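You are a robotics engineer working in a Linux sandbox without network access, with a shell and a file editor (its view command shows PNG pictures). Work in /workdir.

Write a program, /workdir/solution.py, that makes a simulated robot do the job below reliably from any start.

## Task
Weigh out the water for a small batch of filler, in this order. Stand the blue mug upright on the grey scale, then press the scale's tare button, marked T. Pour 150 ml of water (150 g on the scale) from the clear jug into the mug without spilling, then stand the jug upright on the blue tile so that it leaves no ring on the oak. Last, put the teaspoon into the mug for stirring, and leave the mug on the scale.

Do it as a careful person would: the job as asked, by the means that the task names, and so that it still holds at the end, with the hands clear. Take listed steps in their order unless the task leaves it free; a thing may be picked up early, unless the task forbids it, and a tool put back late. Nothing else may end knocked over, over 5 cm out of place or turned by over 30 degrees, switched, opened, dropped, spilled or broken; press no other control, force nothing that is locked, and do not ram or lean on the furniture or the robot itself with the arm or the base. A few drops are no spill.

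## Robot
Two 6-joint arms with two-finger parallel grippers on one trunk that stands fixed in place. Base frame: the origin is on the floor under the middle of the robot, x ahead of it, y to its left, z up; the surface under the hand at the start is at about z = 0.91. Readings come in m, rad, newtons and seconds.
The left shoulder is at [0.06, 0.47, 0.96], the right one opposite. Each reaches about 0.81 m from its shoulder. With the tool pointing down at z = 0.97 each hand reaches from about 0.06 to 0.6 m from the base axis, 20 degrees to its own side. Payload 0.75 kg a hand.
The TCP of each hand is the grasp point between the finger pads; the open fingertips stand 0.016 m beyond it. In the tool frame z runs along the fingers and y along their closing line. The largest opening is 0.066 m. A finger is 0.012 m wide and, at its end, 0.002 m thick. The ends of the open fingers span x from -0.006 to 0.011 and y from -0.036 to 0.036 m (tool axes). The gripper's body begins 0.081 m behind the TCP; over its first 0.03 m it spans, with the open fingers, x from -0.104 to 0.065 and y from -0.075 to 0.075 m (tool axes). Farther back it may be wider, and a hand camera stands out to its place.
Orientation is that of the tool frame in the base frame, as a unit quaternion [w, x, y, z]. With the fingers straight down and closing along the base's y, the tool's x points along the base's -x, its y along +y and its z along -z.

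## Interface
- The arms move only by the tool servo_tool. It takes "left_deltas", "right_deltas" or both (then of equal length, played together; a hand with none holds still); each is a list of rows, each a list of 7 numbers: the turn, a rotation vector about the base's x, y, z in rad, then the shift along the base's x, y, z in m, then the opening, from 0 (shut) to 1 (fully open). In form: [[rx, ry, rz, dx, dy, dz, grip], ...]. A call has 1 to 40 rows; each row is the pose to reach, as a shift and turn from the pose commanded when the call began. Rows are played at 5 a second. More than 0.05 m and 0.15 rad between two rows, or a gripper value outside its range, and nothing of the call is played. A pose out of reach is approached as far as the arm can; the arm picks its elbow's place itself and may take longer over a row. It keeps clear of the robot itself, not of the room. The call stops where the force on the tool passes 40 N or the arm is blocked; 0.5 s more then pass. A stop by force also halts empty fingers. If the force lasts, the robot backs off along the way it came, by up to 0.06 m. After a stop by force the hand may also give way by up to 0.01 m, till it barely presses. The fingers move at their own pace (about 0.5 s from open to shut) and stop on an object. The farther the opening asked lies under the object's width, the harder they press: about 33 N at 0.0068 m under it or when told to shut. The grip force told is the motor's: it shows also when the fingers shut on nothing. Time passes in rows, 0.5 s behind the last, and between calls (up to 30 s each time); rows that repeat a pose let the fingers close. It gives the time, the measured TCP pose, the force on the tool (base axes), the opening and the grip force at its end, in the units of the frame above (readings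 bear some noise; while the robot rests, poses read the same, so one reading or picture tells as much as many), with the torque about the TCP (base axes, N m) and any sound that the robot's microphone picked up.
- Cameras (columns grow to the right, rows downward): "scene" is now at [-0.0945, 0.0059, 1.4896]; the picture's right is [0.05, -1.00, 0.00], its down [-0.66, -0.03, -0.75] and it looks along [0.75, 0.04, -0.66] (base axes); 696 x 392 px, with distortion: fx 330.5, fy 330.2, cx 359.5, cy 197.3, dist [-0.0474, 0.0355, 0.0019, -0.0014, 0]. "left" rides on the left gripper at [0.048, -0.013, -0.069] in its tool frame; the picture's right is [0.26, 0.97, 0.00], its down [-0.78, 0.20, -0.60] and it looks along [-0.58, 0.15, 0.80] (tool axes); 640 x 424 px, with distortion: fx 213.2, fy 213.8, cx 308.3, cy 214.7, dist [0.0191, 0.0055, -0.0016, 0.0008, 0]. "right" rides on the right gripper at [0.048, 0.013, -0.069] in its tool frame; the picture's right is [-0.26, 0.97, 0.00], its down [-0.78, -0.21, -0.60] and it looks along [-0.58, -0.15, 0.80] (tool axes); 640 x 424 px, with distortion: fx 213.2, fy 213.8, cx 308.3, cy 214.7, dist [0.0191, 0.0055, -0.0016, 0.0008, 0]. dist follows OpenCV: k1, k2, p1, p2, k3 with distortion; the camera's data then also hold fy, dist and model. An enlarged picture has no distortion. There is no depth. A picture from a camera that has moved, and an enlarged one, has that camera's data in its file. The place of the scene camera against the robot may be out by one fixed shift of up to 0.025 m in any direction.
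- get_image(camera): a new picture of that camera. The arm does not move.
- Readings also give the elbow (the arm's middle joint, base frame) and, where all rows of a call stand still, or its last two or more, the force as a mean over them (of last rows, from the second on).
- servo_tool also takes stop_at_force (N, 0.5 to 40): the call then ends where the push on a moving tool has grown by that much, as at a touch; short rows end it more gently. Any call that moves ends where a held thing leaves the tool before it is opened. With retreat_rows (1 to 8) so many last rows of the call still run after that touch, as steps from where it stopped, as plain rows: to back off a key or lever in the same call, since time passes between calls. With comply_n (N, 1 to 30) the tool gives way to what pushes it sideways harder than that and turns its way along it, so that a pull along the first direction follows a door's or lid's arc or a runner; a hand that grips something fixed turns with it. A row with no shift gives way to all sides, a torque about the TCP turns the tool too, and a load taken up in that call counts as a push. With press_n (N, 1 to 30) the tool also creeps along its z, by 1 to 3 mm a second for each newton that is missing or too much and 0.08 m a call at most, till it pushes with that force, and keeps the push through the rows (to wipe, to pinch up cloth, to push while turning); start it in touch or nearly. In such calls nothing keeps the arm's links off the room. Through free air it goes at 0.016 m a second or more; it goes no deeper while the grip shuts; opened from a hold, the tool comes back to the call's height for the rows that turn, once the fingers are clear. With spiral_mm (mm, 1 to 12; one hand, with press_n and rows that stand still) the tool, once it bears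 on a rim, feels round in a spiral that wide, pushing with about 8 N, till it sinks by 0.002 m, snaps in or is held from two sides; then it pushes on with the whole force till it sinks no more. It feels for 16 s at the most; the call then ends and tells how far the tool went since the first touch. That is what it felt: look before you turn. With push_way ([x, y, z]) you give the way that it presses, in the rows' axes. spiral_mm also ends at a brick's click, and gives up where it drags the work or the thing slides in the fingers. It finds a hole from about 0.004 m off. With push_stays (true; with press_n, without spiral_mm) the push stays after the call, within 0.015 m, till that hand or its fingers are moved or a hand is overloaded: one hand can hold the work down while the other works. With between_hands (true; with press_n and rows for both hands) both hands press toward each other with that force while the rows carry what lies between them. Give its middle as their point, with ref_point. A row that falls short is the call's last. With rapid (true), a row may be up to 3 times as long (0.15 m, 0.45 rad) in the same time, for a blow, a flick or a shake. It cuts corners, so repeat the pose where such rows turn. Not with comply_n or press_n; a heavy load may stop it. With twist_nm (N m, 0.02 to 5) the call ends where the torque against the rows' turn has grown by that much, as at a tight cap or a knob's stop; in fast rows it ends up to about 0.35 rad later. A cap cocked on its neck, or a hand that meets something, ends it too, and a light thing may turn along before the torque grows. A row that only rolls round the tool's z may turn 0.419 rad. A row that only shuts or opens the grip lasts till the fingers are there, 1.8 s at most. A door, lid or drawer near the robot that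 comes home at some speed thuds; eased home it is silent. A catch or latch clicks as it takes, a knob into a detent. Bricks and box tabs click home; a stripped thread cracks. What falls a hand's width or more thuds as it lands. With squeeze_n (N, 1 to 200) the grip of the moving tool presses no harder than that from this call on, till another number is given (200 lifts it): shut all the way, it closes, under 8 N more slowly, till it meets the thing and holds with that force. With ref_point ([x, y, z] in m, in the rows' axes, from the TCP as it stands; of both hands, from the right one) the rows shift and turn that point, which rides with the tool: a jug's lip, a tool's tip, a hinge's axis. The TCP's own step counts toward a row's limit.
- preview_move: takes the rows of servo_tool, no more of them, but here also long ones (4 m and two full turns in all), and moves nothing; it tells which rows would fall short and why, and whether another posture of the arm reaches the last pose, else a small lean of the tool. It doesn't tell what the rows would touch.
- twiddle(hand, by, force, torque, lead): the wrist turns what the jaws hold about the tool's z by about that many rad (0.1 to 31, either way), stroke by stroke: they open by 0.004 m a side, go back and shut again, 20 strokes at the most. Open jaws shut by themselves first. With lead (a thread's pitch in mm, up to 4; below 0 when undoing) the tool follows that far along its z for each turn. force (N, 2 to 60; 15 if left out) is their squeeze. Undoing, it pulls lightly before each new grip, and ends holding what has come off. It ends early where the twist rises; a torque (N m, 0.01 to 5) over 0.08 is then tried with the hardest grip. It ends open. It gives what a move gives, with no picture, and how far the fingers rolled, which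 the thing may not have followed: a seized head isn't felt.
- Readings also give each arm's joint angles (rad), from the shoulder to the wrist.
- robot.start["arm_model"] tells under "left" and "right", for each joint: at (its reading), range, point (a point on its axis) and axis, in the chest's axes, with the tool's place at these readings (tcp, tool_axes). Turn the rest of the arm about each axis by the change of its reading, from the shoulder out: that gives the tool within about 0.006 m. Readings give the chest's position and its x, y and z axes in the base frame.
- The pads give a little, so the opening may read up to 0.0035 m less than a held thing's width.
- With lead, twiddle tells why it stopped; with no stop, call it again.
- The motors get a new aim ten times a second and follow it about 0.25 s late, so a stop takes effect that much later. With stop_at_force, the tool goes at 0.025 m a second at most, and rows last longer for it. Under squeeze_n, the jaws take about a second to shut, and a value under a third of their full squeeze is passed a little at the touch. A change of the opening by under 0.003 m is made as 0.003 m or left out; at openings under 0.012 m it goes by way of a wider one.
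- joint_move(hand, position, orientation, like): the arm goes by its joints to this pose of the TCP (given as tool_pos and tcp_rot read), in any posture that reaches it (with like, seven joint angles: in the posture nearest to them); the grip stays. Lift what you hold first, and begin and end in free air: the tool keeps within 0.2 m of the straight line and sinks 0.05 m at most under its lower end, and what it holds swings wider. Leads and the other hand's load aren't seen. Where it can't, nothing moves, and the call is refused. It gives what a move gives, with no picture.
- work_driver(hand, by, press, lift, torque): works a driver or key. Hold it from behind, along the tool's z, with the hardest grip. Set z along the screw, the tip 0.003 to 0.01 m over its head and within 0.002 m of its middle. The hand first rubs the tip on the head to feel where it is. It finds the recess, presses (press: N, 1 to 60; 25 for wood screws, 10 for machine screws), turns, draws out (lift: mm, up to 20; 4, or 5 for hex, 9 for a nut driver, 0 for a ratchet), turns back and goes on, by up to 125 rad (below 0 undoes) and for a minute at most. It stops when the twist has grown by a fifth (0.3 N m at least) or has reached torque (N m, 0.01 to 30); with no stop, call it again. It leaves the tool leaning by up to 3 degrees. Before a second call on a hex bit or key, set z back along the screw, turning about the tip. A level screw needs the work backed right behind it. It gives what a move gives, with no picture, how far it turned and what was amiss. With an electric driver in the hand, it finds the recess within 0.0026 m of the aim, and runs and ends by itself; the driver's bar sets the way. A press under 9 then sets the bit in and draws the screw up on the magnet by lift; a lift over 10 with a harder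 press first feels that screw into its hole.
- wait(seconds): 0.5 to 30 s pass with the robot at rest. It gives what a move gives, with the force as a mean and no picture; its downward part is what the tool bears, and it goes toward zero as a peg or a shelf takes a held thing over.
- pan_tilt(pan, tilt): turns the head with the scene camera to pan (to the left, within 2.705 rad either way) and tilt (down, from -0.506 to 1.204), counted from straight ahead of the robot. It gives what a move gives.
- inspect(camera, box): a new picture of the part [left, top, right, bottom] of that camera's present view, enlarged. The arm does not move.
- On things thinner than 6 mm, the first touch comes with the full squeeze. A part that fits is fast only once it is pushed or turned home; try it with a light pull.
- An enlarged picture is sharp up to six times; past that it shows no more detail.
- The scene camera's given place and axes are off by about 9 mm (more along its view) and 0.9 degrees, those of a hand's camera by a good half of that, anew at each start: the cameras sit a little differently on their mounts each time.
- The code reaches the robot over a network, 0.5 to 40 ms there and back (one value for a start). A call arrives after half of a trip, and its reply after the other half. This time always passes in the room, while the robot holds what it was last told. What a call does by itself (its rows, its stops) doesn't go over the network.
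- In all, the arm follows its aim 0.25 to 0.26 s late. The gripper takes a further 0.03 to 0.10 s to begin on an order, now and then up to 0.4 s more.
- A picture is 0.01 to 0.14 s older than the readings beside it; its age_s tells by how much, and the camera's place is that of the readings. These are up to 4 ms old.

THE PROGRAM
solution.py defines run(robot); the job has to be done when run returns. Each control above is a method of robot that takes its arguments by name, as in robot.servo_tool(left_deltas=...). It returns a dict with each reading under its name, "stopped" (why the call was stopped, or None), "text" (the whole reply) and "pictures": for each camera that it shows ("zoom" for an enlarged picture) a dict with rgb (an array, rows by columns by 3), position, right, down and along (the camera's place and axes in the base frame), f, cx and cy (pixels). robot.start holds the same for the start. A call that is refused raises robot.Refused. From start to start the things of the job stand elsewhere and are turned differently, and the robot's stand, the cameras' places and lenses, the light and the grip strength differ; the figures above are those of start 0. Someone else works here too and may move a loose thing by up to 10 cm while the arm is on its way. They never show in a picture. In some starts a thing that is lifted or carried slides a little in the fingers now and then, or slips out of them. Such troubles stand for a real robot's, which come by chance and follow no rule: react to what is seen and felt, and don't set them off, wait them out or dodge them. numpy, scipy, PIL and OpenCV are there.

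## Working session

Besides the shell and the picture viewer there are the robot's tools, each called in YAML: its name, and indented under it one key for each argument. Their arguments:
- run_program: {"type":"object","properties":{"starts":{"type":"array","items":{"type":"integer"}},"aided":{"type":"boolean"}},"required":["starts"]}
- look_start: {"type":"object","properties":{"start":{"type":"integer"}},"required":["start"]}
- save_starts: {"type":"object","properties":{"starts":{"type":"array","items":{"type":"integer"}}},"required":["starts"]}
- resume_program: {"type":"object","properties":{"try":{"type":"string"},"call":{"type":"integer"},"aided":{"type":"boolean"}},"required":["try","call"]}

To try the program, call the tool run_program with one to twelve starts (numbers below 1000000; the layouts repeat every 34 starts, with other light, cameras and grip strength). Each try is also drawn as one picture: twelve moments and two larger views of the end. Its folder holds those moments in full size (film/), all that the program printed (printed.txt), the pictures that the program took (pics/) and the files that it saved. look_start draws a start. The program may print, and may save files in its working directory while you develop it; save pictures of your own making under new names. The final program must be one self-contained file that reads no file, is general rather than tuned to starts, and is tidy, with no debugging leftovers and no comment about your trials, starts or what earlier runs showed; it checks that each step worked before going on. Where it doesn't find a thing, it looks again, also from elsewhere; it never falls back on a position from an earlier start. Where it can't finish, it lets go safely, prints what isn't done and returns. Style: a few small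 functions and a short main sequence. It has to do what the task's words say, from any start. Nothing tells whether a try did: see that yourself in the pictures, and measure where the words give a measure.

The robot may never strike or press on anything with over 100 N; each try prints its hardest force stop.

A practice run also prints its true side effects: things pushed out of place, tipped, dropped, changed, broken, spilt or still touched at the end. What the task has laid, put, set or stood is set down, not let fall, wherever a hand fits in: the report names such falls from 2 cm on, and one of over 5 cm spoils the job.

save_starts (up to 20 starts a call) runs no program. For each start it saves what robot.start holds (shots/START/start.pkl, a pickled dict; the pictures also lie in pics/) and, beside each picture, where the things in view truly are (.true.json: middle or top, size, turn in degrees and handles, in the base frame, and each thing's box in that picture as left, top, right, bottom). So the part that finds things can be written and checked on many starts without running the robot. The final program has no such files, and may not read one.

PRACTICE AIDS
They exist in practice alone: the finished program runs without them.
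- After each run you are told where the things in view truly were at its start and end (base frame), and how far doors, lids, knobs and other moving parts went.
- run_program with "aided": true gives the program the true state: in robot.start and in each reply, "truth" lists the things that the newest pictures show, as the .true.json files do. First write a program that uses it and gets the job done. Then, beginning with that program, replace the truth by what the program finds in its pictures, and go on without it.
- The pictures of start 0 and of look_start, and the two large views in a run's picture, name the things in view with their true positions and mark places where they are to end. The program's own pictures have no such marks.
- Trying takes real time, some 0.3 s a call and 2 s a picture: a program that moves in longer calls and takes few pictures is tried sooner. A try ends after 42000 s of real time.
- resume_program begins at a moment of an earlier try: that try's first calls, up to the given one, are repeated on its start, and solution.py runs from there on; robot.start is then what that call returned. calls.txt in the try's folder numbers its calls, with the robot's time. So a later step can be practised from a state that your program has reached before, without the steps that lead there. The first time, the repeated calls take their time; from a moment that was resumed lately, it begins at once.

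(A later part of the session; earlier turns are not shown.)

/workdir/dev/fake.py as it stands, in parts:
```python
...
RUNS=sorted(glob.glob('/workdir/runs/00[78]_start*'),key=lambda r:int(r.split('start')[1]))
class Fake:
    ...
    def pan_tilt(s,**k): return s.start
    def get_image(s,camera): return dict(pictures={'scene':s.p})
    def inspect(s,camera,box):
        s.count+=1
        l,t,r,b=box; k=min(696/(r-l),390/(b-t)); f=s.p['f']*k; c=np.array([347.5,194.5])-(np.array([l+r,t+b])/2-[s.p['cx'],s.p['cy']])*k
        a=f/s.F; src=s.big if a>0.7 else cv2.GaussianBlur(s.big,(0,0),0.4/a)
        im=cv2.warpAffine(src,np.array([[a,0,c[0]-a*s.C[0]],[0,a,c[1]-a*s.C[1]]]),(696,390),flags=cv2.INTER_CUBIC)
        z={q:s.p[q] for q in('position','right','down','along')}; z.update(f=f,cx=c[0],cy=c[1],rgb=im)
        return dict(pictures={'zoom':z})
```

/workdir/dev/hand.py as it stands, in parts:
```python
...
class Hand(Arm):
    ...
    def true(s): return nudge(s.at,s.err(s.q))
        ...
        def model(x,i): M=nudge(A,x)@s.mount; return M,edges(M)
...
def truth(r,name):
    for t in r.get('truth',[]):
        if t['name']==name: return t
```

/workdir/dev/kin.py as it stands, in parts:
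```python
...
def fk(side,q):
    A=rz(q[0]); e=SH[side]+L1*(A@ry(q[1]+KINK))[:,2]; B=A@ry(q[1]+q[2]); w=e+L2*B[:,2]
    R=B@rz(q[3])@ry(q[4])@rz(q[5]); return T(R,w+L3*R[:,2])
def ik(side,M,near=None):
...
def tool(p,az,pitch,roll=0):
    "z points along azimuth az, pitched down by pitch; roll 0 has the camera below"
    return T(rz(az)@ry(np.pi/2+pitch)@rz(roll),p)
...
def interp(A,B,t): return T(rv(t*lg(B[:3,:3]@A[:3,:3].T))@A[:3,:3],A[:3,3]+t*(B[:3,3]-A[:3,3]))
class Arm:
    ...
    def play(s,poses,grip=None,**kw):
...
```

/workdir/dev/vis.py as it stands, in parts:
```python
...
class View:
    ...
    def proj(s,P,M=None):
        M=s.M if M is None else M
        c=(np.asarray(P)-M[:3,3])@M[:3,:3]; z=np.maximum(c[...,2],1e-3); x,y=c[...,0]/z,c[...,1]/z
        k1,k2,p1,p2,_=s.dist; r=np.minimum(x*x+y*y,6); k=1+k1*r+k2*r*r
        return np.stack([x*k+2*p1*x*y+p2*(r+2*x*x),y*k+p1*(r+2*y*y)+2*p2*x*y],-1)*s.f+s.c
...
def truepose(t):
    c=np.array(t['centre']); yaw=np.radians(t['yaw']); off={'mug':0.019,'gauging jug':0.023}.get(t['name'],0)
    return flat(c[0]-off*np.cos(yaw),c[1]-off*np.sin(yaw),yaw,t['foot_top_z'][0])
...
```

View /workdir/pics/m.png

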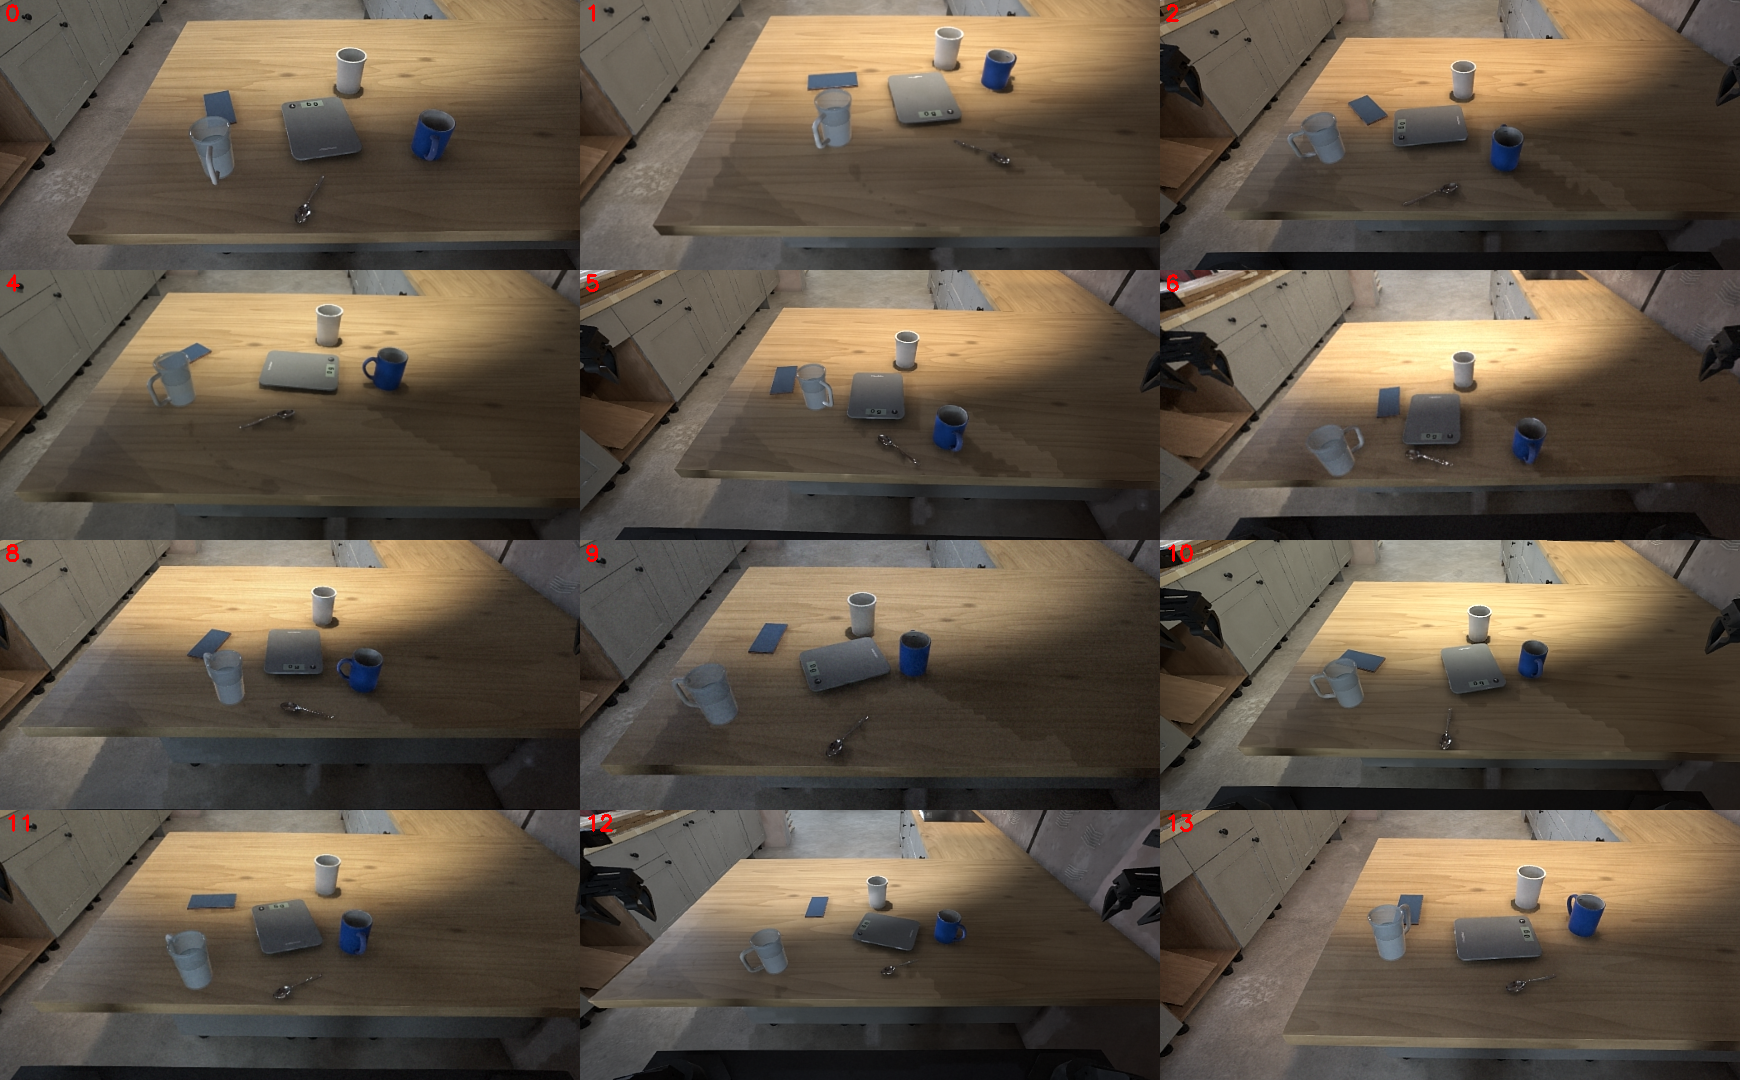

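```bash
cd /workdir; cat > dev/lay.py <<'E'
import sys; sys.path.insert(0,'/workdir/dev')
import json,glob,numpy as np
from vis import truepose
NAMES={'mug':'mug','batch scale':'scale','gauging jug':'jug','navy wall tile':'tile','teaspoon':'spoon'}
def layout(s):
    d=json.load(open(f'/workdir/shots/{s}/pics/000_scene.true.json'))
    d=d if isinstance(d,list) else d.get('things',d)
    return {NAMES[t['name']]:truepose(t) for t in d if t['name'] in NAMES}
if __name__=='__main__':
    for s in range(20):
        L=layout(s); print(s,' '.join('%s(%.2f %.2f %4d)'%(k,*L[k][:2,3],np.degrees(np.arctan2(L[k][1,0],L[k][0,0]))) for k in('mug','scale','jug','tile','spoon') if k in L))
E
python3 dev/lay.py; cat runs/006_start1/solution.py
```

```text
0 mug(0.47 -0.31  163) scale(0.54 -0.04  100) jug(0.41 0.19 -172) tile(0.63 0.23   17) spoon(0.32 -0.02  156)
1 mug(0.73 -0.33  -58) scale(0.65 -0.11  -82) jug(0.49 0.12  154) tile(0.74 0.16  -83) spoon(0.44 -0.23 -125)
2 mug(0.40 -0.12    1) scale(0.54 0.10 -172) jug(0.42 0.36  119) tile(0.63 0.31 -140) spoon(0.28 0.07  -68)
3 mug(0.50 -0.20 -142) scale(0.58 0.01  -90) jug(0.44 0.21 -123) tile(0.68 0.25  -96) spoon(0.34 -0.09  -54)
4 mug(0.60 -0.26   90) scale(0.65 -0.01   -6) jug(0.53 0.30  152) tile(0.72 0.35  -38) spoon(0.45 0.07  -69)
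5 mug(0.41 -0.19 -171) scale(0.58 0.01  -90) jug(0.55 0.20 -129) tile(0.66 0.34 -172) spoon(0.36 -0.05   51)
6 mug(0.33 -0.17  173) scale(0.46 0.10  -90) jug(0.28 0.34  -46) tile(0.54 0.27 -170) spoon(0.30 0.10   76)
7 mug(0.47 -0.26  -44) scale(0.54 -0.00  -89) jug(0.39 0.18  155) tile(0.60 0.27   38) spoon(0.34 0.04   97)
8 mug(0.49 -0.19   86) scale(0.63 0.01  -90) jug(0.45 0.17   52) tile(0.67 0.28  -18) spoon(0.39 -0.03   78)
9 mug(0.55 -0.10    1) scale(0.56 0.09 -158) jug(0.38 0.36   88) tile(0.68 0.33   -4) spoon(0.32 0.06  145)
10 mug(0.54 -0.22 -173) scale(0.54 -0.03  -77) jug(0.41 0.32  105) tile(0.58 0.35   73) spoon(0.31 0.04  175)
11 mug(0.49 -0.15 -171) scale(0.57 0.04  106) jug(0.37 0.24   55) tile(0.69 0.28  -87) spoon(0.34 -0.00  123)
12 mug(0.56 -0.24 -139) scale(0.58 -0.03  163) jug(0.42 0.33  134) tile(0.76 0.26    1) spoon(0.41 -0.07  118)
13 mug(0.60 -0.35   26) scale(0.54 -0.10    6) jug(0.49 0.18  -31) tile(0.68 0.16 -180) spoon(0.39 -0.17  112)
14 mug(0.38 -0.22 -115) scale(0.53 -0.04    8) jug(0.33 0.15  150) tile(0.61 0.27   88) spoon(0.38 -0.08  -96)
15 mug(0.46 -0.36   90) scale(0.44 -0.09    6) jug(0.34 0.15  -51) tile(0.64 0.17  151) spoon(0.29 -0.16   87)
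16 mug(0.52 -0.29  -45) scale(0.54 -0.02  -88) jug(0.43 0.18 -168) tile(0.61 0.21   71) spoon(0.36 -0.22   73)
17 mug(0.66 -0.36   56) scale(0.61 -0.10  -90) jug(0.45 0.09 -165) tile(0.76 0.18  162) spoon(0.45 -0.26 -100)
18 mug(0.61 -0.31  135) scale(0.64 0.05  -20) jug(0.44 0.28   83) tile(0.75 0.33   23) spoon(0.42 0.10   56)
19 mug(0.46 -0.43  116) scale(0.54 -0.17 -104) jug(0.35 0.07   -9) tile(0.64 0.01   -8) spoon(0.33 -0.35  100)
import sys; sys.path.insert(0,'/workdir/dev')
from hand import *
def run(robot):
    tr={t['name']:t for t in robot.start['truth']}
    P={k:truepose(t) for k,t in tr.items() if k in EDGES}
    h=Hand(robot,'left'); J=P['gauging jug']
    def jug(tag):
        r=zoomat(robot,h.true[:3,3]+[0.03,-0.03,-0.02],55); t=truth(r,'gauging jug')
        print(tag,t and (t['centre'],t['yaw'],t['tilt']),'w',h.r['left_grip_width'],h.r['left_grip_force'],'F',h.r['left_force'],h.r['left_moment'])
        if t:
            X=h.true@inv(G)@J; print('     expected',1000*ap(X,[0.023,0,0.06]),np.degrees(np.arctan2(X[1,0],X[0,0])).round(1),np.degrees(np.arccos(X[2,2])).round(1))
    for pitch,tip in ((0.75,(0.043,0.068)),(0.45,(0.043,0.075)),(0.2,(0.043,0.097))):
        G=J@tool([tip[0],0,tip[1]],np.pi,pitch)@T(p=[-0.0025,0,-0.016])
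        pre=G@T(p=[0,0,-0.09]); h.grip=1
        h.goto(h.aim(T(p=[0,0,0.06])@pre)); h.look(P,'a.png')
        h.reach(pre,log=True); h.look(P,f'b{pitch}.png')
        h.reach(G@T(p=[0,0,-0.03]));h.reach(G,log=True); h.look(P,f'c{pitch}.png')
        h.setgrip(0); jug('shut')
        h.reach(T(p=[0,0,0.06])@G,log=True); jug('lifted'); h.view()
        C=T(p=[0,0,0.06])@J@T(p=[0,0,0.06]); base=h.cmd.copy()
        for a in (0.35,0.7,0):
            h.line(C@T(rx(a))@inv(C)@base,w=0.05); jug(f'roll {a}')
        h.reach(T(p=[0,0,0.002])@G,v=0.008,n=2); jug('down')
        h.setgrip(1); h.line(h.aim(pre)); jug('open')
        J=P['gauging jug']=truepose(truth(robot.get_image(camera='scene'),'gauging jug'))
```

```bash
cd /workdir; cat > solution.py <<'E'
import sys; sys.path.insert(0,'/workdir/dev')
from kin import *
import pickle
np.set_printoptions(precision=1,suppress=True,linewidth=190)
def run(robot):
    a=Arm(robot,'left'); log=[]
    def to(q,tag):
        q0=ik('left',a.cmd,a.q); n=int(np.ceil(max(np.abs(q-q0).sum()/0.13,np.abs(q-q0)[:3].sum()/0.055,1)))
        before=a.q
        a.play([fk('left',q0+(q-q0)*(k+1)/n) for k in range(n)])
        print(tag,'dq',1000*(q-q0),'moved',1000*(a.q-before),'lag',1000*(q-a.q)); log.append((q,a.q))
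    for P in (tool([0.45,0.3,1.12],-0.5,1.0),tool([0.6,0.05,1.12],-0.7,0.7,0.3)):
        q=ik('left',P,a.q); print(q); to(q,'go')
        for d in (0.1,0.01,0.01,-0.01,-0.02,-0.02,-0.02,-0.02,-0.1,-0.005,-0.005,0.1):
            q=q+d*np.array([1,-1,1,1,1,1]); to(q,'%6.3f'%d)
        b=a.q; a.r=robot.wait(seconds=5); print('wait',1000*(a.q-b))
E
```

```text
(no output)
```

run_program:
  starts: [10,3]
  aided: true

```text
start 10: the program crashed; ended at 21 s after 14 calls; force stops 0; side effects: none; picture: runs/009_start10/film.png
truly, at the start (base frame, m): mug middle [0.521, -0.221, 0.957], turned -173.0 degrees; batch scale middle [0.542, -0.028, 0.919], turned -77.0 degrees; batch scale tare button middle [0.471, -0.101, 0.929], slid to -0.0 (shut 0.0, open 0.002); gauging jug middle [0.4, 0.346, 0.97], turned 105.0 degrees; navy wall tile middle [0.577, 0.346, 0.914], turned 73.0 degrees; teaspoon middle [0.306, 0.04, 0.917], turned 175.0 degrees
truly, at the end (base frame, m): mug middle [0.521, -0.221, 0.957], turned -173.0 degrees; batch scale middle [0.542, -0.028, 0.919], turned -77.0 degrees; batch scale tare button middle [0.471, -0.101, 0.929], slid to -0.0 (shut 0.0, open 0.002); gauging jug middle [0.4, 0.346, 0.97], turned 105.0 degrees; navy wall tile middle [0.577, 0.346, 0.914], turned 73.0 degrees; teaspoon middle [0.306, 0.04, 0.917], turned 175.0 degrees
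truly, parts that move: batch scale tare button slides from 0 (shut) to 2 (open) mm: -0 at the start, -0 to -0 on the way, -0 at the end
[-0.4 -0.1  1.6 -0.1  1.1  0.1]
go dq [-383.4  205.5   41.4  -72.8 -817.3  132.2] moved [-378.  196.   41.  -75. -813.  133.] lag [-5.9  9.   0.6  2.2 -5.5 -1.3]
 0.100 dq [ 100. -100.  100.  100.  100.  100.] moved [ 92. -68.  98.  94.  89. 105.] lag [  2.1 -23.    2.6   8.2   5.5  -6.3]
 0.010 dq [ 10. -10.  10.  10.  10.  10.] moved [ 9. -7.  9. 11. 14.  3.] lag [  3.1 -26.    3.6   7.2   1.5   0.7]
 0.010 dq [ 10. -10.  10.  10.  10.  10.] moved [ 12. -14.  16.   8.   1.  18.] lag [  1.1 -22.   -2.4   9.2  10.5  -7.3]
-0.010 dq [-10.  10. -10. -10. -10. -10.] moved [-5. -2.  0. -3.  0. -7.] lag [ -3.9 -10.  -12.4   2.2   0.5 -10.3]
-0.020 dq [-20.  20. -20. -20. -20. -20.] moved [-21.   4. -16. -16. -15. -30.] lag [ -2.9   6.  -16.4  -1.8  -4.5  -0.3]
-0.020 dq [-20.  20. -20. -20. -20. -20.] moved [-17.  17. -19. -22. -21.  -9.] lag [ -5.9   9.  -17.4   0.2  -3.5 -11.3]
-0.020 dq [-20.  20. -20. -20. -20. -20.] moved [-23.  21. -21. -14. -20. -29.] lag [ -2.9   8.  -16.4  -5.8  -3.5  -2.3]
-0.020 dq [-20.  20. -20. -20. -20. -20.] moved [-19.  21. -21. -27. -17. -12.] lag [ -3.9   7.  -15.4   1.2  -6.5 -10.3]
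-0.100 dq [-100.  100. -100. -100. -100. -100.] moved [-103.  105. -101.  -90. -101. -112.] lag [ -0.9   2.  -14.4  -8.8  -5.5   1.7]
-0.005 dq [-5.  5. -5. -5. -5. -5.] moved [-7.  3. -4. -7. -5. -5.] lag [  1.1   4.  -15.4  -6.8  -5.5   1.7]
-0.005 dq [-5.  5. -5. -5. -5. -5.] moved [ -4.   2.  -2.  -6. -16.  -2.] lag [  0.1   7.  -18.4  -5.8   5.5  -1.3]
 0.100 dq [ 100. -100.  100.  100.  100.  100.] moved [ 98. -65.  81.  86.  99. 103.] lag [  2.1 -28.    0.6   8.2   6.5  -4.3]
wait [ 0. -5.  5.  3.  2. -2.]
None
Traceback (most recent call last):
  File "solution.py", line 13, in run
    q=ik('left',P,a.q); print(q); to(q,'go')
                                  ~~^^^^^^^^
  File "solution.py", line 8, in to
    q0=ik('left',a.cmd,a.q); n=int(np.ceil(max(np.abs(q-q0).sum()/0.13,np.abs(q-q0)[:3].sum()/0.055,1)))
                                                      ~^~~
TypeError: unsupported operand type(s) for -: 'NoneType' and 'float'

start 3: the program crashed; ended at 21 s after 14 calls; force stops 0; side effects: none; picture: runs/009_start3/film.png
truly, at the start (base frame, m): mug middle [0.486, -0.212, 0.957], turned -142.0 degrees; batch scale middle [0.58, 0.006, 0.919], turned -90.0 degrees; batch scale tare button middle [0.494, -0.049, 0.929], slid to -0.0 (shut 0.0, open 0.002); gauging jug middle [0.425, 0.194, 0.97], turned -123.0 degrees; navy wall tile middle [0.682, 0.252, 0.914], turned -96.0 degrees; teaspoon middle [0.344, -0.086, 0.917], turned -54.0 degrees
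truly, at the end (base frame, m): mug middle [0.486, -0.212, 0.957], turned -142.0 degrees; batch scale middle [0.58, 0.006, 0.919], turned -90.0 degrees; batch scale tare button middle [0.494, -0.049, 0.929], slid to -0.0 (shut 0.0, open 0.002); gauging jug middle [0.425, 0.194, 0.97], turned -123.0 degrees; navy wall tile middle [0.682, 0.252, 0.914], turned -96.0 degrees; teaspoon middle [0.344, -0.086, 0.917], turned -54.0 degrees
truly, parts that move: batch scale tare button slides from 0 (shut) to 2 (open) mm: -0 at the start, -0 to -0 on the way, -0 at the end
[-0.4 -0.1  1.6 -0.1  1.1  0.1]
go dq [-381.8  202.7   42.3  -72.8 -817.5  131.8] moved [-382.  192.   45.  -68. -814.  126.] lag [-0.9  9.  -1.4 -4.8 -6.5  5.7]
 0.100 dq [ 100. -100.  100.  100.  100.  100.] moved [ 99. -66.  87.  87.  96. 108.] lag [  0.1 -25.   11.6   8.2  -2.5  -2.3]
 0.010 dq [ 10. -10.  10.  10.  10.  10.] moved [ 12. -14.  16.  11.   2.  16.] lag [ -1.9 -21.    5.6   7.2   5.5  -8.3]
 0.010 dq [ 10. -10.  10.  10.  10.  10.] moved [11. -7.  7. 14. 14.  4.] lag [ -2.9 -24.    8.6   3.2   1.5  -2.3]
-0.010 dq [-10.  10. -10. -10. -10. -10.] moved [ -6.   0.   0. -11.   0.   0.] lag [ -6.9 -14.   -1.4   4.2  -8.5 -12.3]
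-0.020 dq [-20.  20. -20. -20. -20. -20.] moved [-20.   0.  -7. -21. -23. -23.] lag [ -6.9   6.  -14.4   5.2  -5.5  -9.3]
-0.020 dq [-20.  20. -20. -20. -20. -20.] moved [-27.  22. -24. -10. -15. -30.] lag [  0.1   4.  -10.4  -4.8 -10.5   0.7]
-0.020 dq [-20.  20. -20. -20. -20. -20.] moved [-17.  14. -11. -26. -28. -16.] lag [ -2.9  10.  -19.4   1.2  -2.5  -3.3]
-0.020 dq [-20.  20. -20. -20. -20. -20.] moved [-19.  23. -21. -23. -16. -17.] lag [ -3.9   7.  -18.4   4.2  -6.5  -6.3]
-0.100 dq [-100.  100. -100. -100. -100. -100.] moved [-103.  103.  -99.  -91. -101. -105.] lag [ -0.9   4.  -19.4  -4.8  -5.5  -1.3]
-0.005 dq [-5.  5. -5. -5. -5. -5.] moved [-4.  3. -7. -5. -7. -3.] lag [ -1.9   6.  -17.4  -4.8  -3.5  -3.3]
-0.005 dq [-5.  5. -5. -5. -5. -5.] moved [-7.  2. -4. -4. -7. -7.] lag [  0.1   9.  -18.4  -5.8  -1.5  -1.3]
 0.100 dq [ 100. -100.  100.  100.  100.  100.] moved [100. -71.  89.  91.  91.  99.] lag [  0.1 -20.   -7.4   3.2   7.5  -0.3]
wait [ 3. -4.  6.  0.  0.  2.]
None
Traceback (most recent call last):
  File "solution.py", line 13, in run
    q=ik('left',P,a.q); print(q); to(q,'go')
                                  ~~^^^^^^^^
  File "solution.py", line 8, in to
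    q0=ik('left',a.cmd,a.q); n=int(np.ceil(max(np.abs(q-q0).sum()/0.13,np.abs(q-q0)[:3].sum()/0.055,1)))
                                                      ~^~~
TypeError: unsupported operand type(s) for -: 'NoneType' and 'float'
```

```bash
cd /workdir; cat > dev/t10.py <<'E'
import sys; sys.path.insert(0,'/workdir/dev')
from fake import *
from vis import *
ims=[]
for run in RUNS[:20]:
    F=Fake(run); v=View(F.p); row=[]
    for name,w in (('teaspoon',22),):
        c=F.truth[name]['centre']; u,t=v.proj(c); w=w*v.f[0]/300*1.25
        z=F.inspect('scene',[u-w*1.77,t-w,u+w*1.77,t+w])['pictures']['zoom']
        im=z['rgb'][...,::-1][:,120:-120]; im=cv2.resize(im,None,fx=0.75,fy=0.75,interpolation=cv2.INTER_AREA); im=cv2.convertScaleAbs(im,alpha=1.6); cv2.putText(im,F.name,(5,20),0,0.7,(0,0,255),2); ims.append(im)
cv2.imwrite('/workdir/pics/m.png',np.vstack([np.hstack(ims[i:i+5]) for i in range(0,20,5)]))
E
python3 dev/t10.py
```

```text
(no output)
```

View /workdir/pics/m.png

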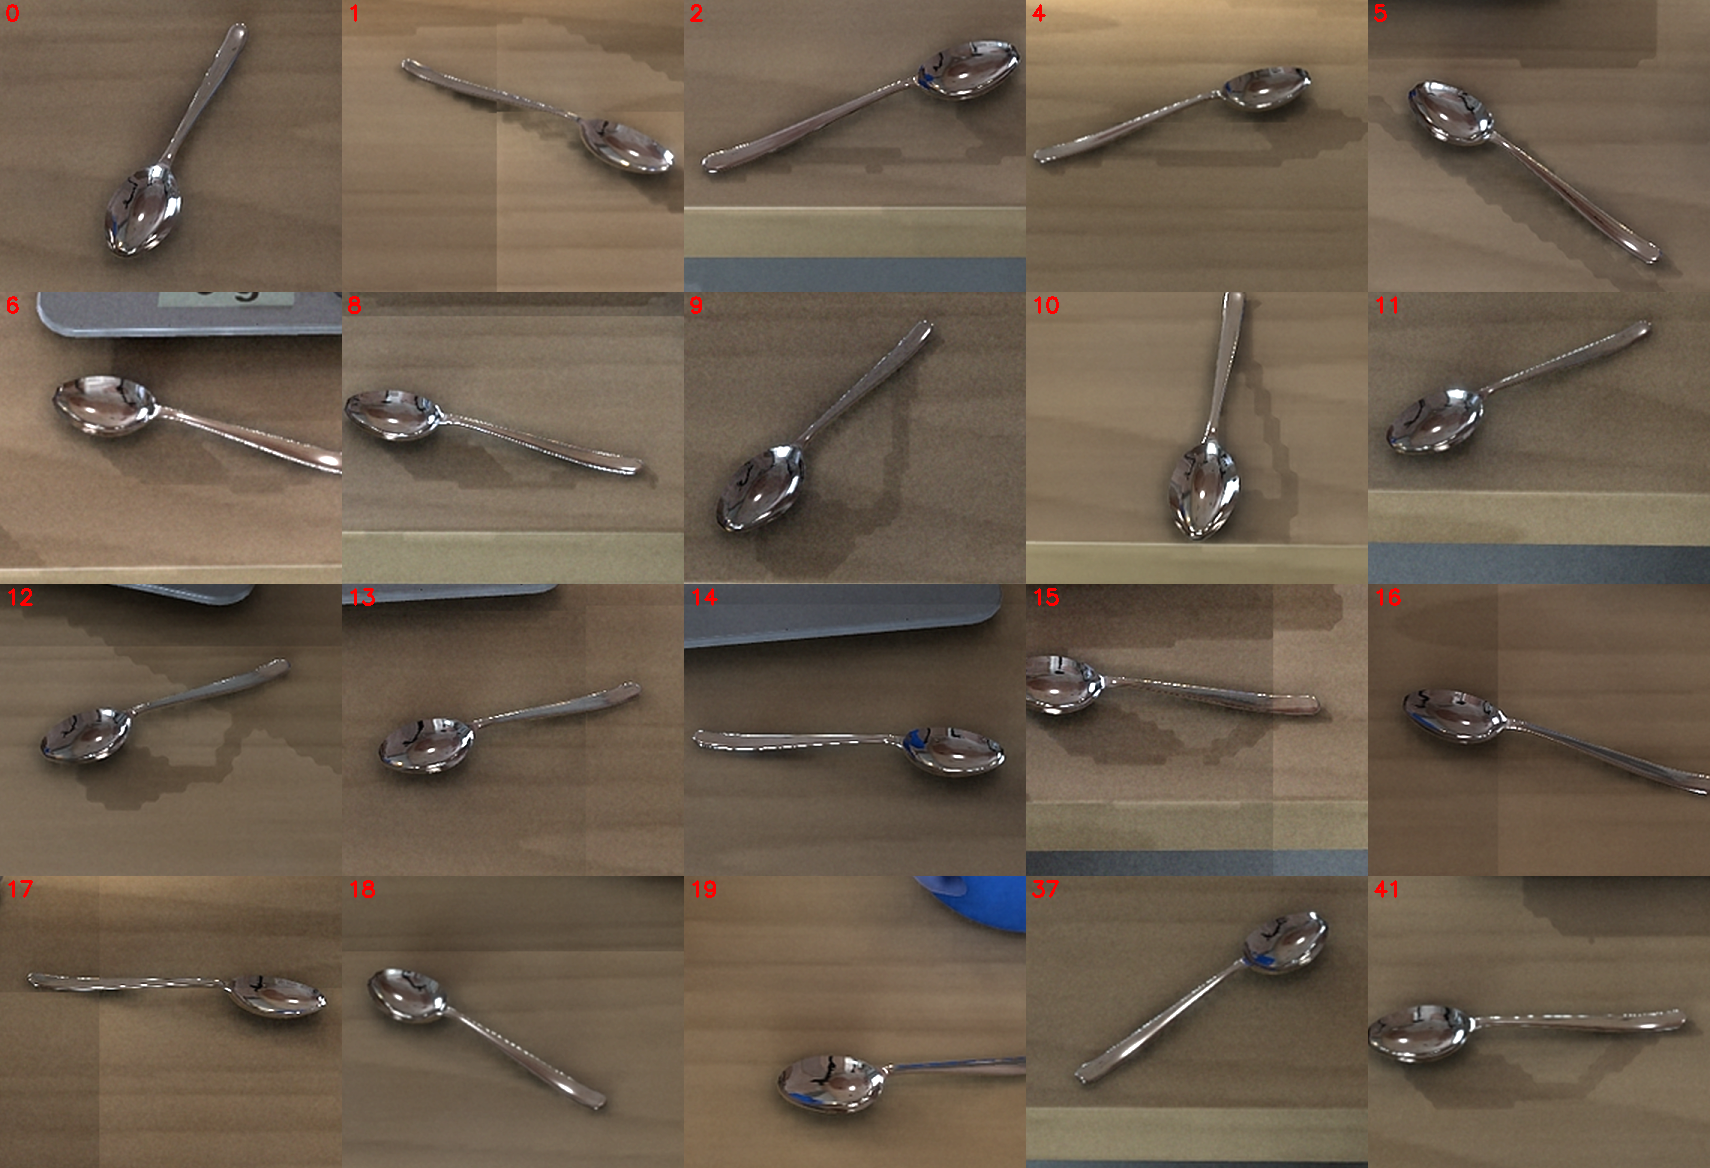

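```bash
mkdir -p /workdir/parts; cd /workdir; cat > parts/p1.py <<'E'
"""Weigh out the water for a batch of filler.

The head camera maps the table, each hand's camera tells where that hand truly is in the map, and
every move is planned against the map. The pour is steered by reading the scale's display.
Poses are 4x4 matrices; a thing's frame stands at its foot, with x along its handle or length.
"""
from itertools import product

import cv2
import numpy as np
from scipy.linalg import block_diag
from scipy.spatial.transform import Rotation

TABLE = 0.91
TURN = 2 * np.pi
RADIUS = dict(mug=0.039, jug=0.039, cup=0.04)
HEIGHT = dict(mug=0.095, jug=0.12, cup=0.11, scale=0.018, tile=0.008, spoon=0.014)
BUTTON = np.array([0.055, -0.086, 0.021])
DISPLAY = np.array([0.0, -0.085, 0.018])


class Trouble(Exception):
    """A step can't be finished."""


# ------------------------------------------------------------------------------------- geometry

def rot(axis, angle):
    """The pose turned about x, y or z."""
    i, j = dict(x=(1, 2), y=(2, 0), z=(0, 1))[axis]
    pose = np.eye(4)
    pose[i, i] = pose[j, j] = np.cos(angle)
    pose[j, i], pose[i, j] = np.sin(angle), -np.sin(angle)
    return pose


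def shift(x=0.0, y=0.0, z=0.0):
    pose = np.eye(4)
    pose[:3, 3] = x, y, z
    return pose


def inv(pose):
    return np.linalg.inv(pose)


def flat(x, y, yaw, z=TABLE):
    return shift(x, y, z) @ rot('z', yaw)


def heading(vector):
    return np.arctan2(vector[1], vector[0])


def put(pose, points):
    return np.asarray(points) @ pose[:3, :3].T + pose[:3, 3]


def nudge(pose, step):
    """The pose shifted by step[:3] and turned about its own origin by step[3:], in base axes."""
    moved = shift(*(pose[:3, 3] + step[:3]))
    moved[:3, :3] = cv2.Rodrigues(np.array(step[3:6], float))[0] @ pose[:3, :3]
    return moved


def gap(start, end):
    """The step that nudges start into end."""
    turn = Rotation.from_matrix(end[:3, :3] @ start[:3, :3].T)
    return np.r_[end[:3, 3] - start[:3, 3], turn.as_rotvec()]


def size(vector):
    return np.linalg.norm(vector, axis=-1)


def arc(radius, z, count, first=0.0, last=TURN):
    angles = np.linspace(first, last, count)
    return np.c_[radius * np.cos(angles), radius * np.sin(angles), np.full(count, z)]


def grid(*axes):
    return np.array(list(product(*axes)), float)


def through(corners, step):
    """Evenly spaced points on the polyline through the corners."""
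    corners = np.asarray(corners, float)
    run = np.r_[0, np.cumsum(size(np.diff(corners, axis=0)))]
    marks = np.linspace(0, run[-1], max(2, round(run[-1] / step) + 1))
    return np.stack([np.interp(marks, run, column) for column in corners.T], 1)


def outline(length, width, corner, z, step):
    """A rectangle with rounded corners, counter-clockwise."""
    bends = [arc(corner, z, 5, k * TURN / 4, (k + 1) * TURN / 4)
             + [sx * (length / 2 - corner), sy * (width / 2 - corner), 0]
             for k, (sx, sy) in enumerate([(1, 1), (-1, 1), (-1, -1), (1, -1)])]
    return through(np.vstack(bends + [bends[0][:1]]), step)


E
cat > parts/p2.py <<'E'
# --------------------------------------------------------------------------------------- shapes
# An edge is a row of point and tangent. Which edges show depends on the eye's place.

HANDLE = dict(
    mug=through([[0.042, 0, 0.077], [0.058, 0, 0.079], [0.069, 0, 0.071], [0.073, 0, 0.055],
                 [0.069, 0, 0.037], [0.058, 0, 0.025], [0.042, 0, 0.021]], 0.006),
    jug=through([[0.04, 0, 0.107], [0.067, 0, 0.107], [0.0765, 0, 0.098], [0.0765, 0, 0.042],
                 [0.066, 0, 0.029], [0.038, 0, 0.028]], 0.006))
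WALL = dict(mug=(0.039, 0.039), jug=(0.0335, 0.037), cup=(0.029, 0.039))
SPOON_BOWL = arc(1, 0, 25) * [0.022, 0.0145, 0] + [0.048, 0, 0.012]
SPOON_SIDE = through([[-0.068, 0.004, 0.003], [-0.052, 0.0045, 0.003], [-0.02, 0.0033, 0.008],
                      [0.02, 0.002, 0.011]], 0.006)
SCALE_TOP = outline(0.17, 0.22, 0.02, 0.0175, 0.009)
SCALE_FACE = [outline(0.06, 0.024, 0.0005, 0, 0.004) + DISPLAY, arc(0.009, -0.0015, 13) + BUTTON]
TILE_TOP = outline(0.15, 0.075, 0.0005, 0.008, 0.008)


def curves(*lines):
    return np.vstack([np.c_[line, np.gradient(line, axis=0)] for line in lines])


def plate_edges(top, low, eye):
    edges = curves(top)
    facing = (eye[0] - edges[:, 0]) * edges[:, 4] > (eye[1] - edges[:, 1]) * edges[:, 3]
    edges[facing, 2] = low
    return edges


def wall_edges(name, eye):
    (foot, top), height, front = WALL[name], HEIGHT[name], heading(eye)
    half = np.arccos(np.clip((foot + (top - foot) * eye[2] / height) / size(eye[:2]), 0.01, 0.9))
    low, high = arc(foot, 0, 2, front - half, front + half), arc(top, height, 2, front - half, front + half)
    sides = np.linspace(low, high, 16)[1:-1]
    return curves(sides[:, 0], sides[:, 1],
                  arc(RADIUS[name] - 0.0007, height - 0.0007, 18, front + 1.6, front + 4.68),
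                  arc(foot - 0.0008, 0.0015, 14, front - half + 0.2, front + half - 0.2))


def handle_edges(name, eye):
    middle = HANDLE[name]
    across = np.cross(np.gradient(middle, axis=0), eye - middle)
    across *= 0.0048 / size(across)[:, None]
    return curves(middle + across, middle - across)


def edges_of(name, pose, camera):
    """The edges of a thing at this pose, in the base frame."""
    eye = put(inv(pose), camera[:3, 3])
    if name == 'scale':
        edges = np.vstack([plate_edges(SCALE_TOP, 0.011, eye), curves(*SCALE_FACE)])
    elif name == 'tile':
        edges = plate_edges(TILE_TOP, 0.005, eye)
    elif name == 'spoon':
        edges = curves(SPOON_BOWL, SPOON_SIDE, SPOON_SIDE * [1, -1, 1])
    elif name == 'cup':
        edges = wall_edges(name, eye)
    else:
        edges = np.vstack([wall_edges(name, eye), handle_edges(name, eye)])
    return np.c_[put(pose, edges[:, :3]), edges[:, 3:] @ pose[:3, :3].T]


def patch_of(name):
    """Points on a thing and points just beside it; a vessel is taken to face the camera with its x."""
    if name in RADIUS:
        foot, top = WALL[name]
        wall = [arc(foot + (top - foot) * k, HEIGHT[name] * k, 5, -1.1, 1.1) for k in (0.1, 0.35, 0.6, 0.85)]
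        beside = [grid([0], [-top - 0.01, top + 0.01], HEIGHT[name] * np.array([0.3, 0.55, 0.8])),
                  arc(foot + 0.012, 0, 6, -1.3, 1.3), arc(top + 0.012, HEIGHT[name], 6, 1.9, 4.4)]
        return np.vstack(wall), np.vstack(beside)
    if name == 'spoon':
        bowl, stem = SPOON_BOWL[:-1:2] - [0.048, 0, 0], SPOON_SIDE[::2] * [1, 0, 1] - [0.048, 0, 0]
        return (np.vstack([bowl * [0.75, 0.7, 1], stem]),
                np.vstack([bowl[[0, 1, 2, 3, 4, 8, 9, 10, 11]] * [1.4, 1.7, 1], stem + [0, 0.014, 0],
                           stem - [0, 0.014, 0]]))
    length, width = (0.17, 0.22) if name == 'scale' else (0.15, 0.075)
    inner, outer = (outline(length + more, width + more, 0.02, HEIGHT[name] / 2, 0.025) for more in (-0.025, 0.025))
    return np.vstack([inner, inner[::3] * [0.5, 0.4, 1]]), outer


# ------------------------------------------------------------------------------------- pictures

class View:
    """A picture with its camera. The mask marks what is hidden in it."""

    def __init__(self, picture):
        self.rgb = picture['rgb']
        self.focal = np.array([picture['f'], picture.get('fy', picture['f'])])
        self.centre = np.array([picture['cx'], picture['cy']])
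        self.lens = picture.get('dist', np.zeros(5))
        self.camera = shift(*picture['position'])
        axes = np.c_[picture['right'], picture['down'], picture['along']]
        self.camera[:3, :3] = Rotation.from_matrix(axes).as_matrix()
        log = cv2.GaussianBlur(np.log(self.rgb.astype(np.float32) + 8), (0, 0), 0.8)
        self.colour = log @ np.float32([[0.33, -1.6, -1.2], [0.34, 0, 2.4], [0.33, 1.6, -1.2]])
        self.extent = np.array(self.rgb.shape[1::-1])
        self.mask = np.zeros(self.rgb.shape[:2], np.uint8)

    def project(self, points, camera=None):
        camera = self.camera if camera is None else camera
        local = (np.asarray(points) - camera[:3, 3]) @ camera[:3, :3]
        x, y = (local[..., k] / np.maximum(local[..., 2], 1e-3) for k in (0, 1))
        k1, k2, p1, p2, _ = self.lens
        r = np.minimum(x * x + y * y, 6)
        bulge = 1 + k1 * r + k2 * r * r
        pixels = np.stack([x * bulge + 2 * p1 * x * y + p2 * (r + 2 * x * x),
                           y * bulge + 2 * p2 * x * y + p1 * (r + 2 * y * y)], -1)
        return np.clip(pixels * self.focal + self.centre, -5000, 5000)

    def sample(self, image, pixels):
        pixels = np.float32(pixels).reshape(len(pixels), -1, 2)
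        return cv2.remap(image, pixels, None, cv2.INTER_LINEAR, borderMode=cv2.BORDER_REPLICATE)

    def shows(self, pixels):
        inside = ((pixels > 3) & (pixels < self.extent - 4)).all(-1)
        return inside & (self.sample(self.mask, pixels).reshape(inside.shape) == 0)

    def hide(self, points):
        cv2.fillConvexPoly(self.mask, cv2.convexHull(np.int32(self.project(points))), 1)

    def trace(self, edges, camera=None):
        """Where the edges lie in the picture, and their normals there."""
        pixels = self.project(edges[..., :3], camera)
        along = self.project(edges[..., :3] + 0.01 * edges[..., 3:], camera) - pixels
        return pixels, along[..., ::-1] * [1, -1] / (size(along)[..., None] + 1e-12)

    def agreement(self, pixels, normals, blur=1.0, unseen=0.0):
        """For each of several guesses, how well the picture's edges run with the guessed ones."""
        smooth = cv2.GaussianBlur(self.colour, (0, 0), blur) * blur
        dx, dy = (self.sample(cv2.Sobel(smooth, -1, *way) / 8, pixels) for way in ((1, 0), (0, 1)))
        nx, ny = normals[..., :1], normals[..., 1:]
        across, along = size(dx * nx + dy * ny), size(dx * ny - dy * nx)
        return np.where(self.shows(pixels), (across - along) / (across + along + 0.05), unseen).mean(1)

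    def snap(self, pixels, normals, reach):
        """The strongest edge near each pixel, and how far it is to be trusted."""
        steps = np.arange(-reach - 1, reach + 1.01, 0.5)
        line = pixels[:, None] + steps[:, None] * normals[:, None]
        along = normals[:, None, ::-1] * [1, -1]
        profile = sum(self.sample(self.colour, line + k * along) for k in (-1.5, 0, 1.5)) / 3
        slope, steps = size(profile[:, 4:] - profile[:, :-4]), steps[2:-2]
        best = np.clip((slope * np.exp(-0.8 * (steps / reach) ** 2)).argmax(1), 1, len(steps) - 2)
        before, peak, after = (slope[np.arange(len(best)), best + k] for k in (-1, 0, 1))
        offset = steps[best] + np.clip((after - before) / np.maximum(2 * peak - before - after, 1e-6), -2, 2) / 4
        return pixels + offset[:, None] * normals, self.shows(pixels) * np.minimum(peak / 0.12, 1)


def fit_edges(views, model, spread, reaches, start=None):
    """Fit x, known to lie near 0 within spread, so that model(x, i) = (camera, edges) matches view i.

    Gives x, the share of the visible edge points that match, their number, and the covariance of x.
    """
    spread = np.asarray(spread, float)
    x = np.zeros(len(spread)) if start is None else np.array(start, float)

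    def traced(x):
        return [view.trace(*model(x, i)[::-1]) for i, view in enumerate(views)]

    for reach in reaches:
        traces = traced(x)
        normals = np.vstack([normal for _, normal in traces])
        snaps = [view.snap(*trace, reach) for view, trace in zip(views, traces)]
        found, trust = (np.concatenate(part) for part in zip(*snaps))

        def misfit(x):
            return ((np.vstack([pixels for pixels, _ in traced(x)]) - found) * normals).sum(1) * trust

        miss, noise = misfit(x), max(0.4, reach / 5)
        slopes = np.stack([(misfit(x + 1e-4 * step) - miss) / 1e-4 for step in np.diag(spread)], 1)
        slopes[np.abs(slopes).max(1) > 3000] = 0
        for _ in range(4):
            weight = 1 / (noise ** 2 + miss ** 2)
            normal = slopes.T @ (weight[:, None] * slopes) + np.eye(len(x))
            x = x - spread * np.linalg.solve(normal, slopes.T @ (weight * miss) + x / spread)
            miss = misfit(x)
    matches = np.sum((np.abs(miss) < 0.9 * trust) & (trust > 0.5))
    return x, matches / max(np.sum(trust > 0), 20), matches, np.linalg.inv(normal) * np.outer(spread, spread)


E
cat > parts/p3.py <<'E'
# -------------------------------------------------------------------------------------- the map

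BLUENESS = dict(mug=(1.6, 9), scale=(0.25, 1.0), jug=(0.4, 1.3), tile=(0.6, 1.8), cup=(0.25, 1.0))
WORKTOP = (0.2, -0.56), (0.92, 0.5)


def hull_of(name, pose, more=0.004):
    """Points that enclose a thing."""
    if name in RADIUS:
        points = np.vstack([arc(RADIUS[name] + more, z, 16) for z in (0, HEIGHT[name] + more)])
    else:
        half = dict(scale=(0.085, 0.11), tile=(0.075, 0.0375), spoon=(0.07, 0.015))[name]
        points = grid(*[(-k - more, k + more) for k in half], (0, HEIGHT[name]))
    return put(pose, points)


def likeness(view, name):
    """For each pixel, from 0 to 1, how much it looks like the thing and not like oak."""
    if name == 'spoon':
        light = view.colour[..., 0]
        fine = np.abs(light - cv2.GaussianBlur(light, (0, 0), view.focal[0] / 300))
        return np.clip(cv2.GaussianBlur(fine, (0, 0), view.focal[0] / 500) / 0.08, 0, 1)
    blue = view.colour[..., 1] - view.oak
    low, high = BLUENESS[name]
    return np.clip(np.minimum((blue - low) / 0.3 + 0.5, (high - blue) / 0.3 + 0.5), 0, 1)


class Table:
    """The places of the things, as the head camera sees them."""

    def __init__(self, robot):
        self.robot, self.things, self.bodies = robot, {}, []
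        self.correction = np.eye(4)

    def face(self, pan=0.0):
        self.robot.pan_tilt(pan=pan, tilt=0.75)
        self.wide = wide = View(self.robot.get_image(camera='scene')['pictures']['scene'])
        wide.camera = self.correction @ wide.camera
        spots = grid(np.arange(0.3, 0.6, 0.01), np.arange(-0.4, 0.4, 0.01), [TABLE])
        self.oak = np.median(wide.sample(wide.colour, wide.project(spots))[..., 1])

    def zoom(self, points, but=None):
        """An enlarged picture of these points, with all that may hide the thing named masked out."""
        pixels, extent = self.wide.project(points), self.wide.extent
        half = extent / 2 * np.clip((np.ptp(pixels, axis=0) / extent).max(), 1 / 6, 1)
        middle = np.clip((pixels.min(0) + pixels.max(0)) / 2, half, extent - half)
        box = [int(k) for k in (*(middle - half), *(middle + half))]
        view = View(self.robot.inspect(camera='scene', box=box)['pictures']['zoom'])
        view.camera, view.oak = self.correction @ view.camera, self.oak
        self.mask_others(view, but)
        return view

    def mask_others(self, view, name):
        view.mask[:] = 0
        for other, pose in self.things.items():
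            if name and other != name and (other in RADIUS or name in ('spoon', 'tile', 'scale')):
                view.hide(hull_of(other, pose))

    def scan(self, view, name, spots):
        """The likeliest pose of a thing among these spots of the table, and its score."""
        image = (2 * likeness(view, name) - 1) * (view.mask == 0)
        inside, beside = patch_of(name)
        spots = spots[view.sample(image, view.project(spots + inside.mean(0) * [0, 0, 1]))[:, 0] > -0.2]
        weights = np.r_[np.full(len(inside), 0.5 / len(inside)), np.full(len(beside), -0.5 / len(beside))]
        points, best = np.vstack([inside, beside]), (0, None)
        if name in RADIUS:
            choices = [heading((view.camera[:3, 3] - spots).T)]
        else:
            choices = [np.full(len(spots), yaw) for yaw in np.arange(0, TURN if name == 'spoon' else np.pi, 0.09)]
        for yaws in choices if len(spots) else []:
            placed = spots[:, None] + points @ Rotation.from_rotvec(yaws[:, None] * [0, 0, -1]).as_matrix()
            scores = view.sample(image, view.project(placed)) @ weights
            k = scores.argmax()
            if scores[k] > best[0]:
                best = scores[k], flat(*spots[k, :2], yaws[k]) @ shift(-0.048 * (name == 'spoon'))
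        return best
E
cat > dev/build.sh <<'E'
cat /workdir/parts/p*.py > /workdir/dev/sol.py
E
cat > dev/t11.py <<'E'
import sys; sys.path.insert(0,'/workdir/dev')
from fake import *
from sol import *
from vis import truepose
import time
N={'mug':'mug','scale':'batch scale','jug':'gauging jug','tile':'navy wall tile','spoon':'teaspoon'}
ims=[]
for run in RUNS:
    F=Fake(run); t=Table(F); t.face(); t0=time.time()
    v=t.zoom(grid(*zip(*WORKTOP),[TABLE,TABLE+0.1])); s=''; im=v.rgb[...,::-1].copy()
    for name in('mug','scale','jug','tile','cup','spoon'):
        st=0.005 if name=='spoon' else 0.008
        spots=grid(*[np.arange(a,b,st) for a,b in zip(*WORKTOP)],[TABLE]); t.mask_others(v,name)
        if name in RADIUS:
            for o,P in t.things.items(): v.hide(hull_of(o,P))
        sc,P=t.scan(v,name,spots); t.things[name]=P
        for u in v.project(edges_of(name,P,v.camera)[:,:3]): cv2.circle(im,tuple(np.int32(u)),0,(0,255,0))
        s+=' %s %.2f'%(name,sc)
        if name in N: s+=' (%3d %3d)'%tuple(1000*(P[:2,3]-truepose(F.truth[N[name]])[:2,3]))
    print(F.name,s,'%.1f'%(time.time()-t0)); ims.append(im[40:330,60:640])
cv2.imwrite('/workdir/pics/m.png',np.vstack([np.hstack(ims[i:i+3]) for i in range(0,12,3)]))
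E
sh dev/build.sh; python3 dev/t11.py
```

```text
0  mug 0.95 ( 22 -14) scale 1.00 ( 19  -2) jug 0.74 ( 18   0) tile 0.79 ( 19  -4) cup 0.85 spoon 0.61 (  2  -6) 1.3
1  mug 0.80 ( 35 -28) scale 0.95 ( 38 -19) jug 0.68 ( 25  -5) tile 0.95 ( 45 -11) cup 0.70 spoon 0.53 ( 13 -15) 1.2
2  mug 0.80 ( 25  -8) scale 0.83 ( 19   8) jug 0.91 ( 23   4) tile 1.00 ( 27   6) cup 0.71 spoon 0.53 ( 16  -5) 1.3
4  mug 0.90 ( 35   0) scale 0.97 ( 33  11) jug 0.81 ( 34  23) tile 0.56 ( 73  -4) cup 0.69 spoon 0.55 ( 21  11) 1.3
5  mug 0.87 (-16   3) scale 0.95 (-11  -2) jug 0.80 ( -4  -7) tile 0.96 ( -3   1) cup 0.79 spoon 0.50 (-13   5) 1.3
6  mug 0.77 (  8 -20) scale 0.98 (  9 -11) jug 0.96 (  3  -8) tile 1.00 (  9  -8) cup 0.88 spoon 0.62 (  0 -18) 1.2
8  mug 0.88 ( 17   2) scale 0.84 (  2  18) jug 0.78 (  8  14) tile 0.95 (  7  27) cup 0.70 spoon 0.55 ( -5   8) 1.4
9  mug 0.80 ( 20   2) scale 0.98 ( 21   6) jug 0.89 ( 20  22) tile 1.00 ( 14  12) cup 0.78 spoon 0.58 (  3   7) 1.2
10  mug 0.74 ( 12 -13) scale 1.00 ( 26 -11) jug 0.82 ( 26  -3) tile 0.81 ( 31  -9) cup 0.81 spoon 0.57 ( 11 -13) 1.2
11  mug 0.87 ( 42   0) scale 0.92 ( 48   2) jug 0.93 ( 40  19) tile 1.00 ( 57  15) cup 0.80 spoon 0.50 ( 26   4) 1.4
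12  mug 0.89 ( 25  -4) scale 1.00 ( 24   3) jug 0.89 ( 21   4) tile 1.00 ( 12   0) cup 0.88 spoon 0.51 ( 10   0) 1.3
13  mug 0.79 ( 10 -16) scale 0.96 (  8   2) jug 0.86 ( 18   6) tile 0.68 ( 23  -5) cup 0.88 spoon 0.55 (  0  -5) 1.3
14  mug 0.88 (-15   0) scale 0.90 ( -5   7) jug 0.86 (  3  17) tile 1.00 (  5   8) cup 0.72 spoon 0.59 (-12   2) 1.1
15  mug 0.86 ( 26  11) scale 1.00 ( 26  18) jug 0.86 ( 29  19) tile 1.00 ( 22  19) cup 0.90 spoon 0.53 ( 14  14) 1.2
16  mug 0.95 (  1 -12) scale 0.99 (  1 -10) jug 0.72 (334 -351) tile 0.96 ( -6  -2) cup 0.82 spoon 0.46 (-13  -3) 1.1
17  mug 0.80 ( 42 -10) scale 0.90 ( 41  -3) jug 0.90 ( 33   8) tile 1.00 ( 45  10) cup 0.72 spoon 0.53 (288 -60) 1.3
18  mug 0.86 (  9  12) scale 1.00 ( -7  20) jug 0.95 ( -6  20) tile 1.00 (-23  19) cup 0.91 spoon 0.58 (-12   9) 1.4
19  mug 0.84 (-24 -21) scale 1.00 (-32 -23) jug 0.90 (-10 -19) tile 1.00 (-35 -24) cup 0.95 spoon 0.46 (-30 -21) 1.3
37  mug 0.95 ( 35 -15) scale 0.90 ( 36  -5) jug 0.93 ( 26  10) tile 1.00 ( 38   4) cup 0.81 spoon 0.59 ( 18  -9) 1.3
41  mug 0.83 (  9  -8) scale 1.00 (  7   9) jug 0.75 (  7  13) tile 0.84 ( 13   8) cup 0.78 spoon 0.62 ( -8   0) 1.1
```

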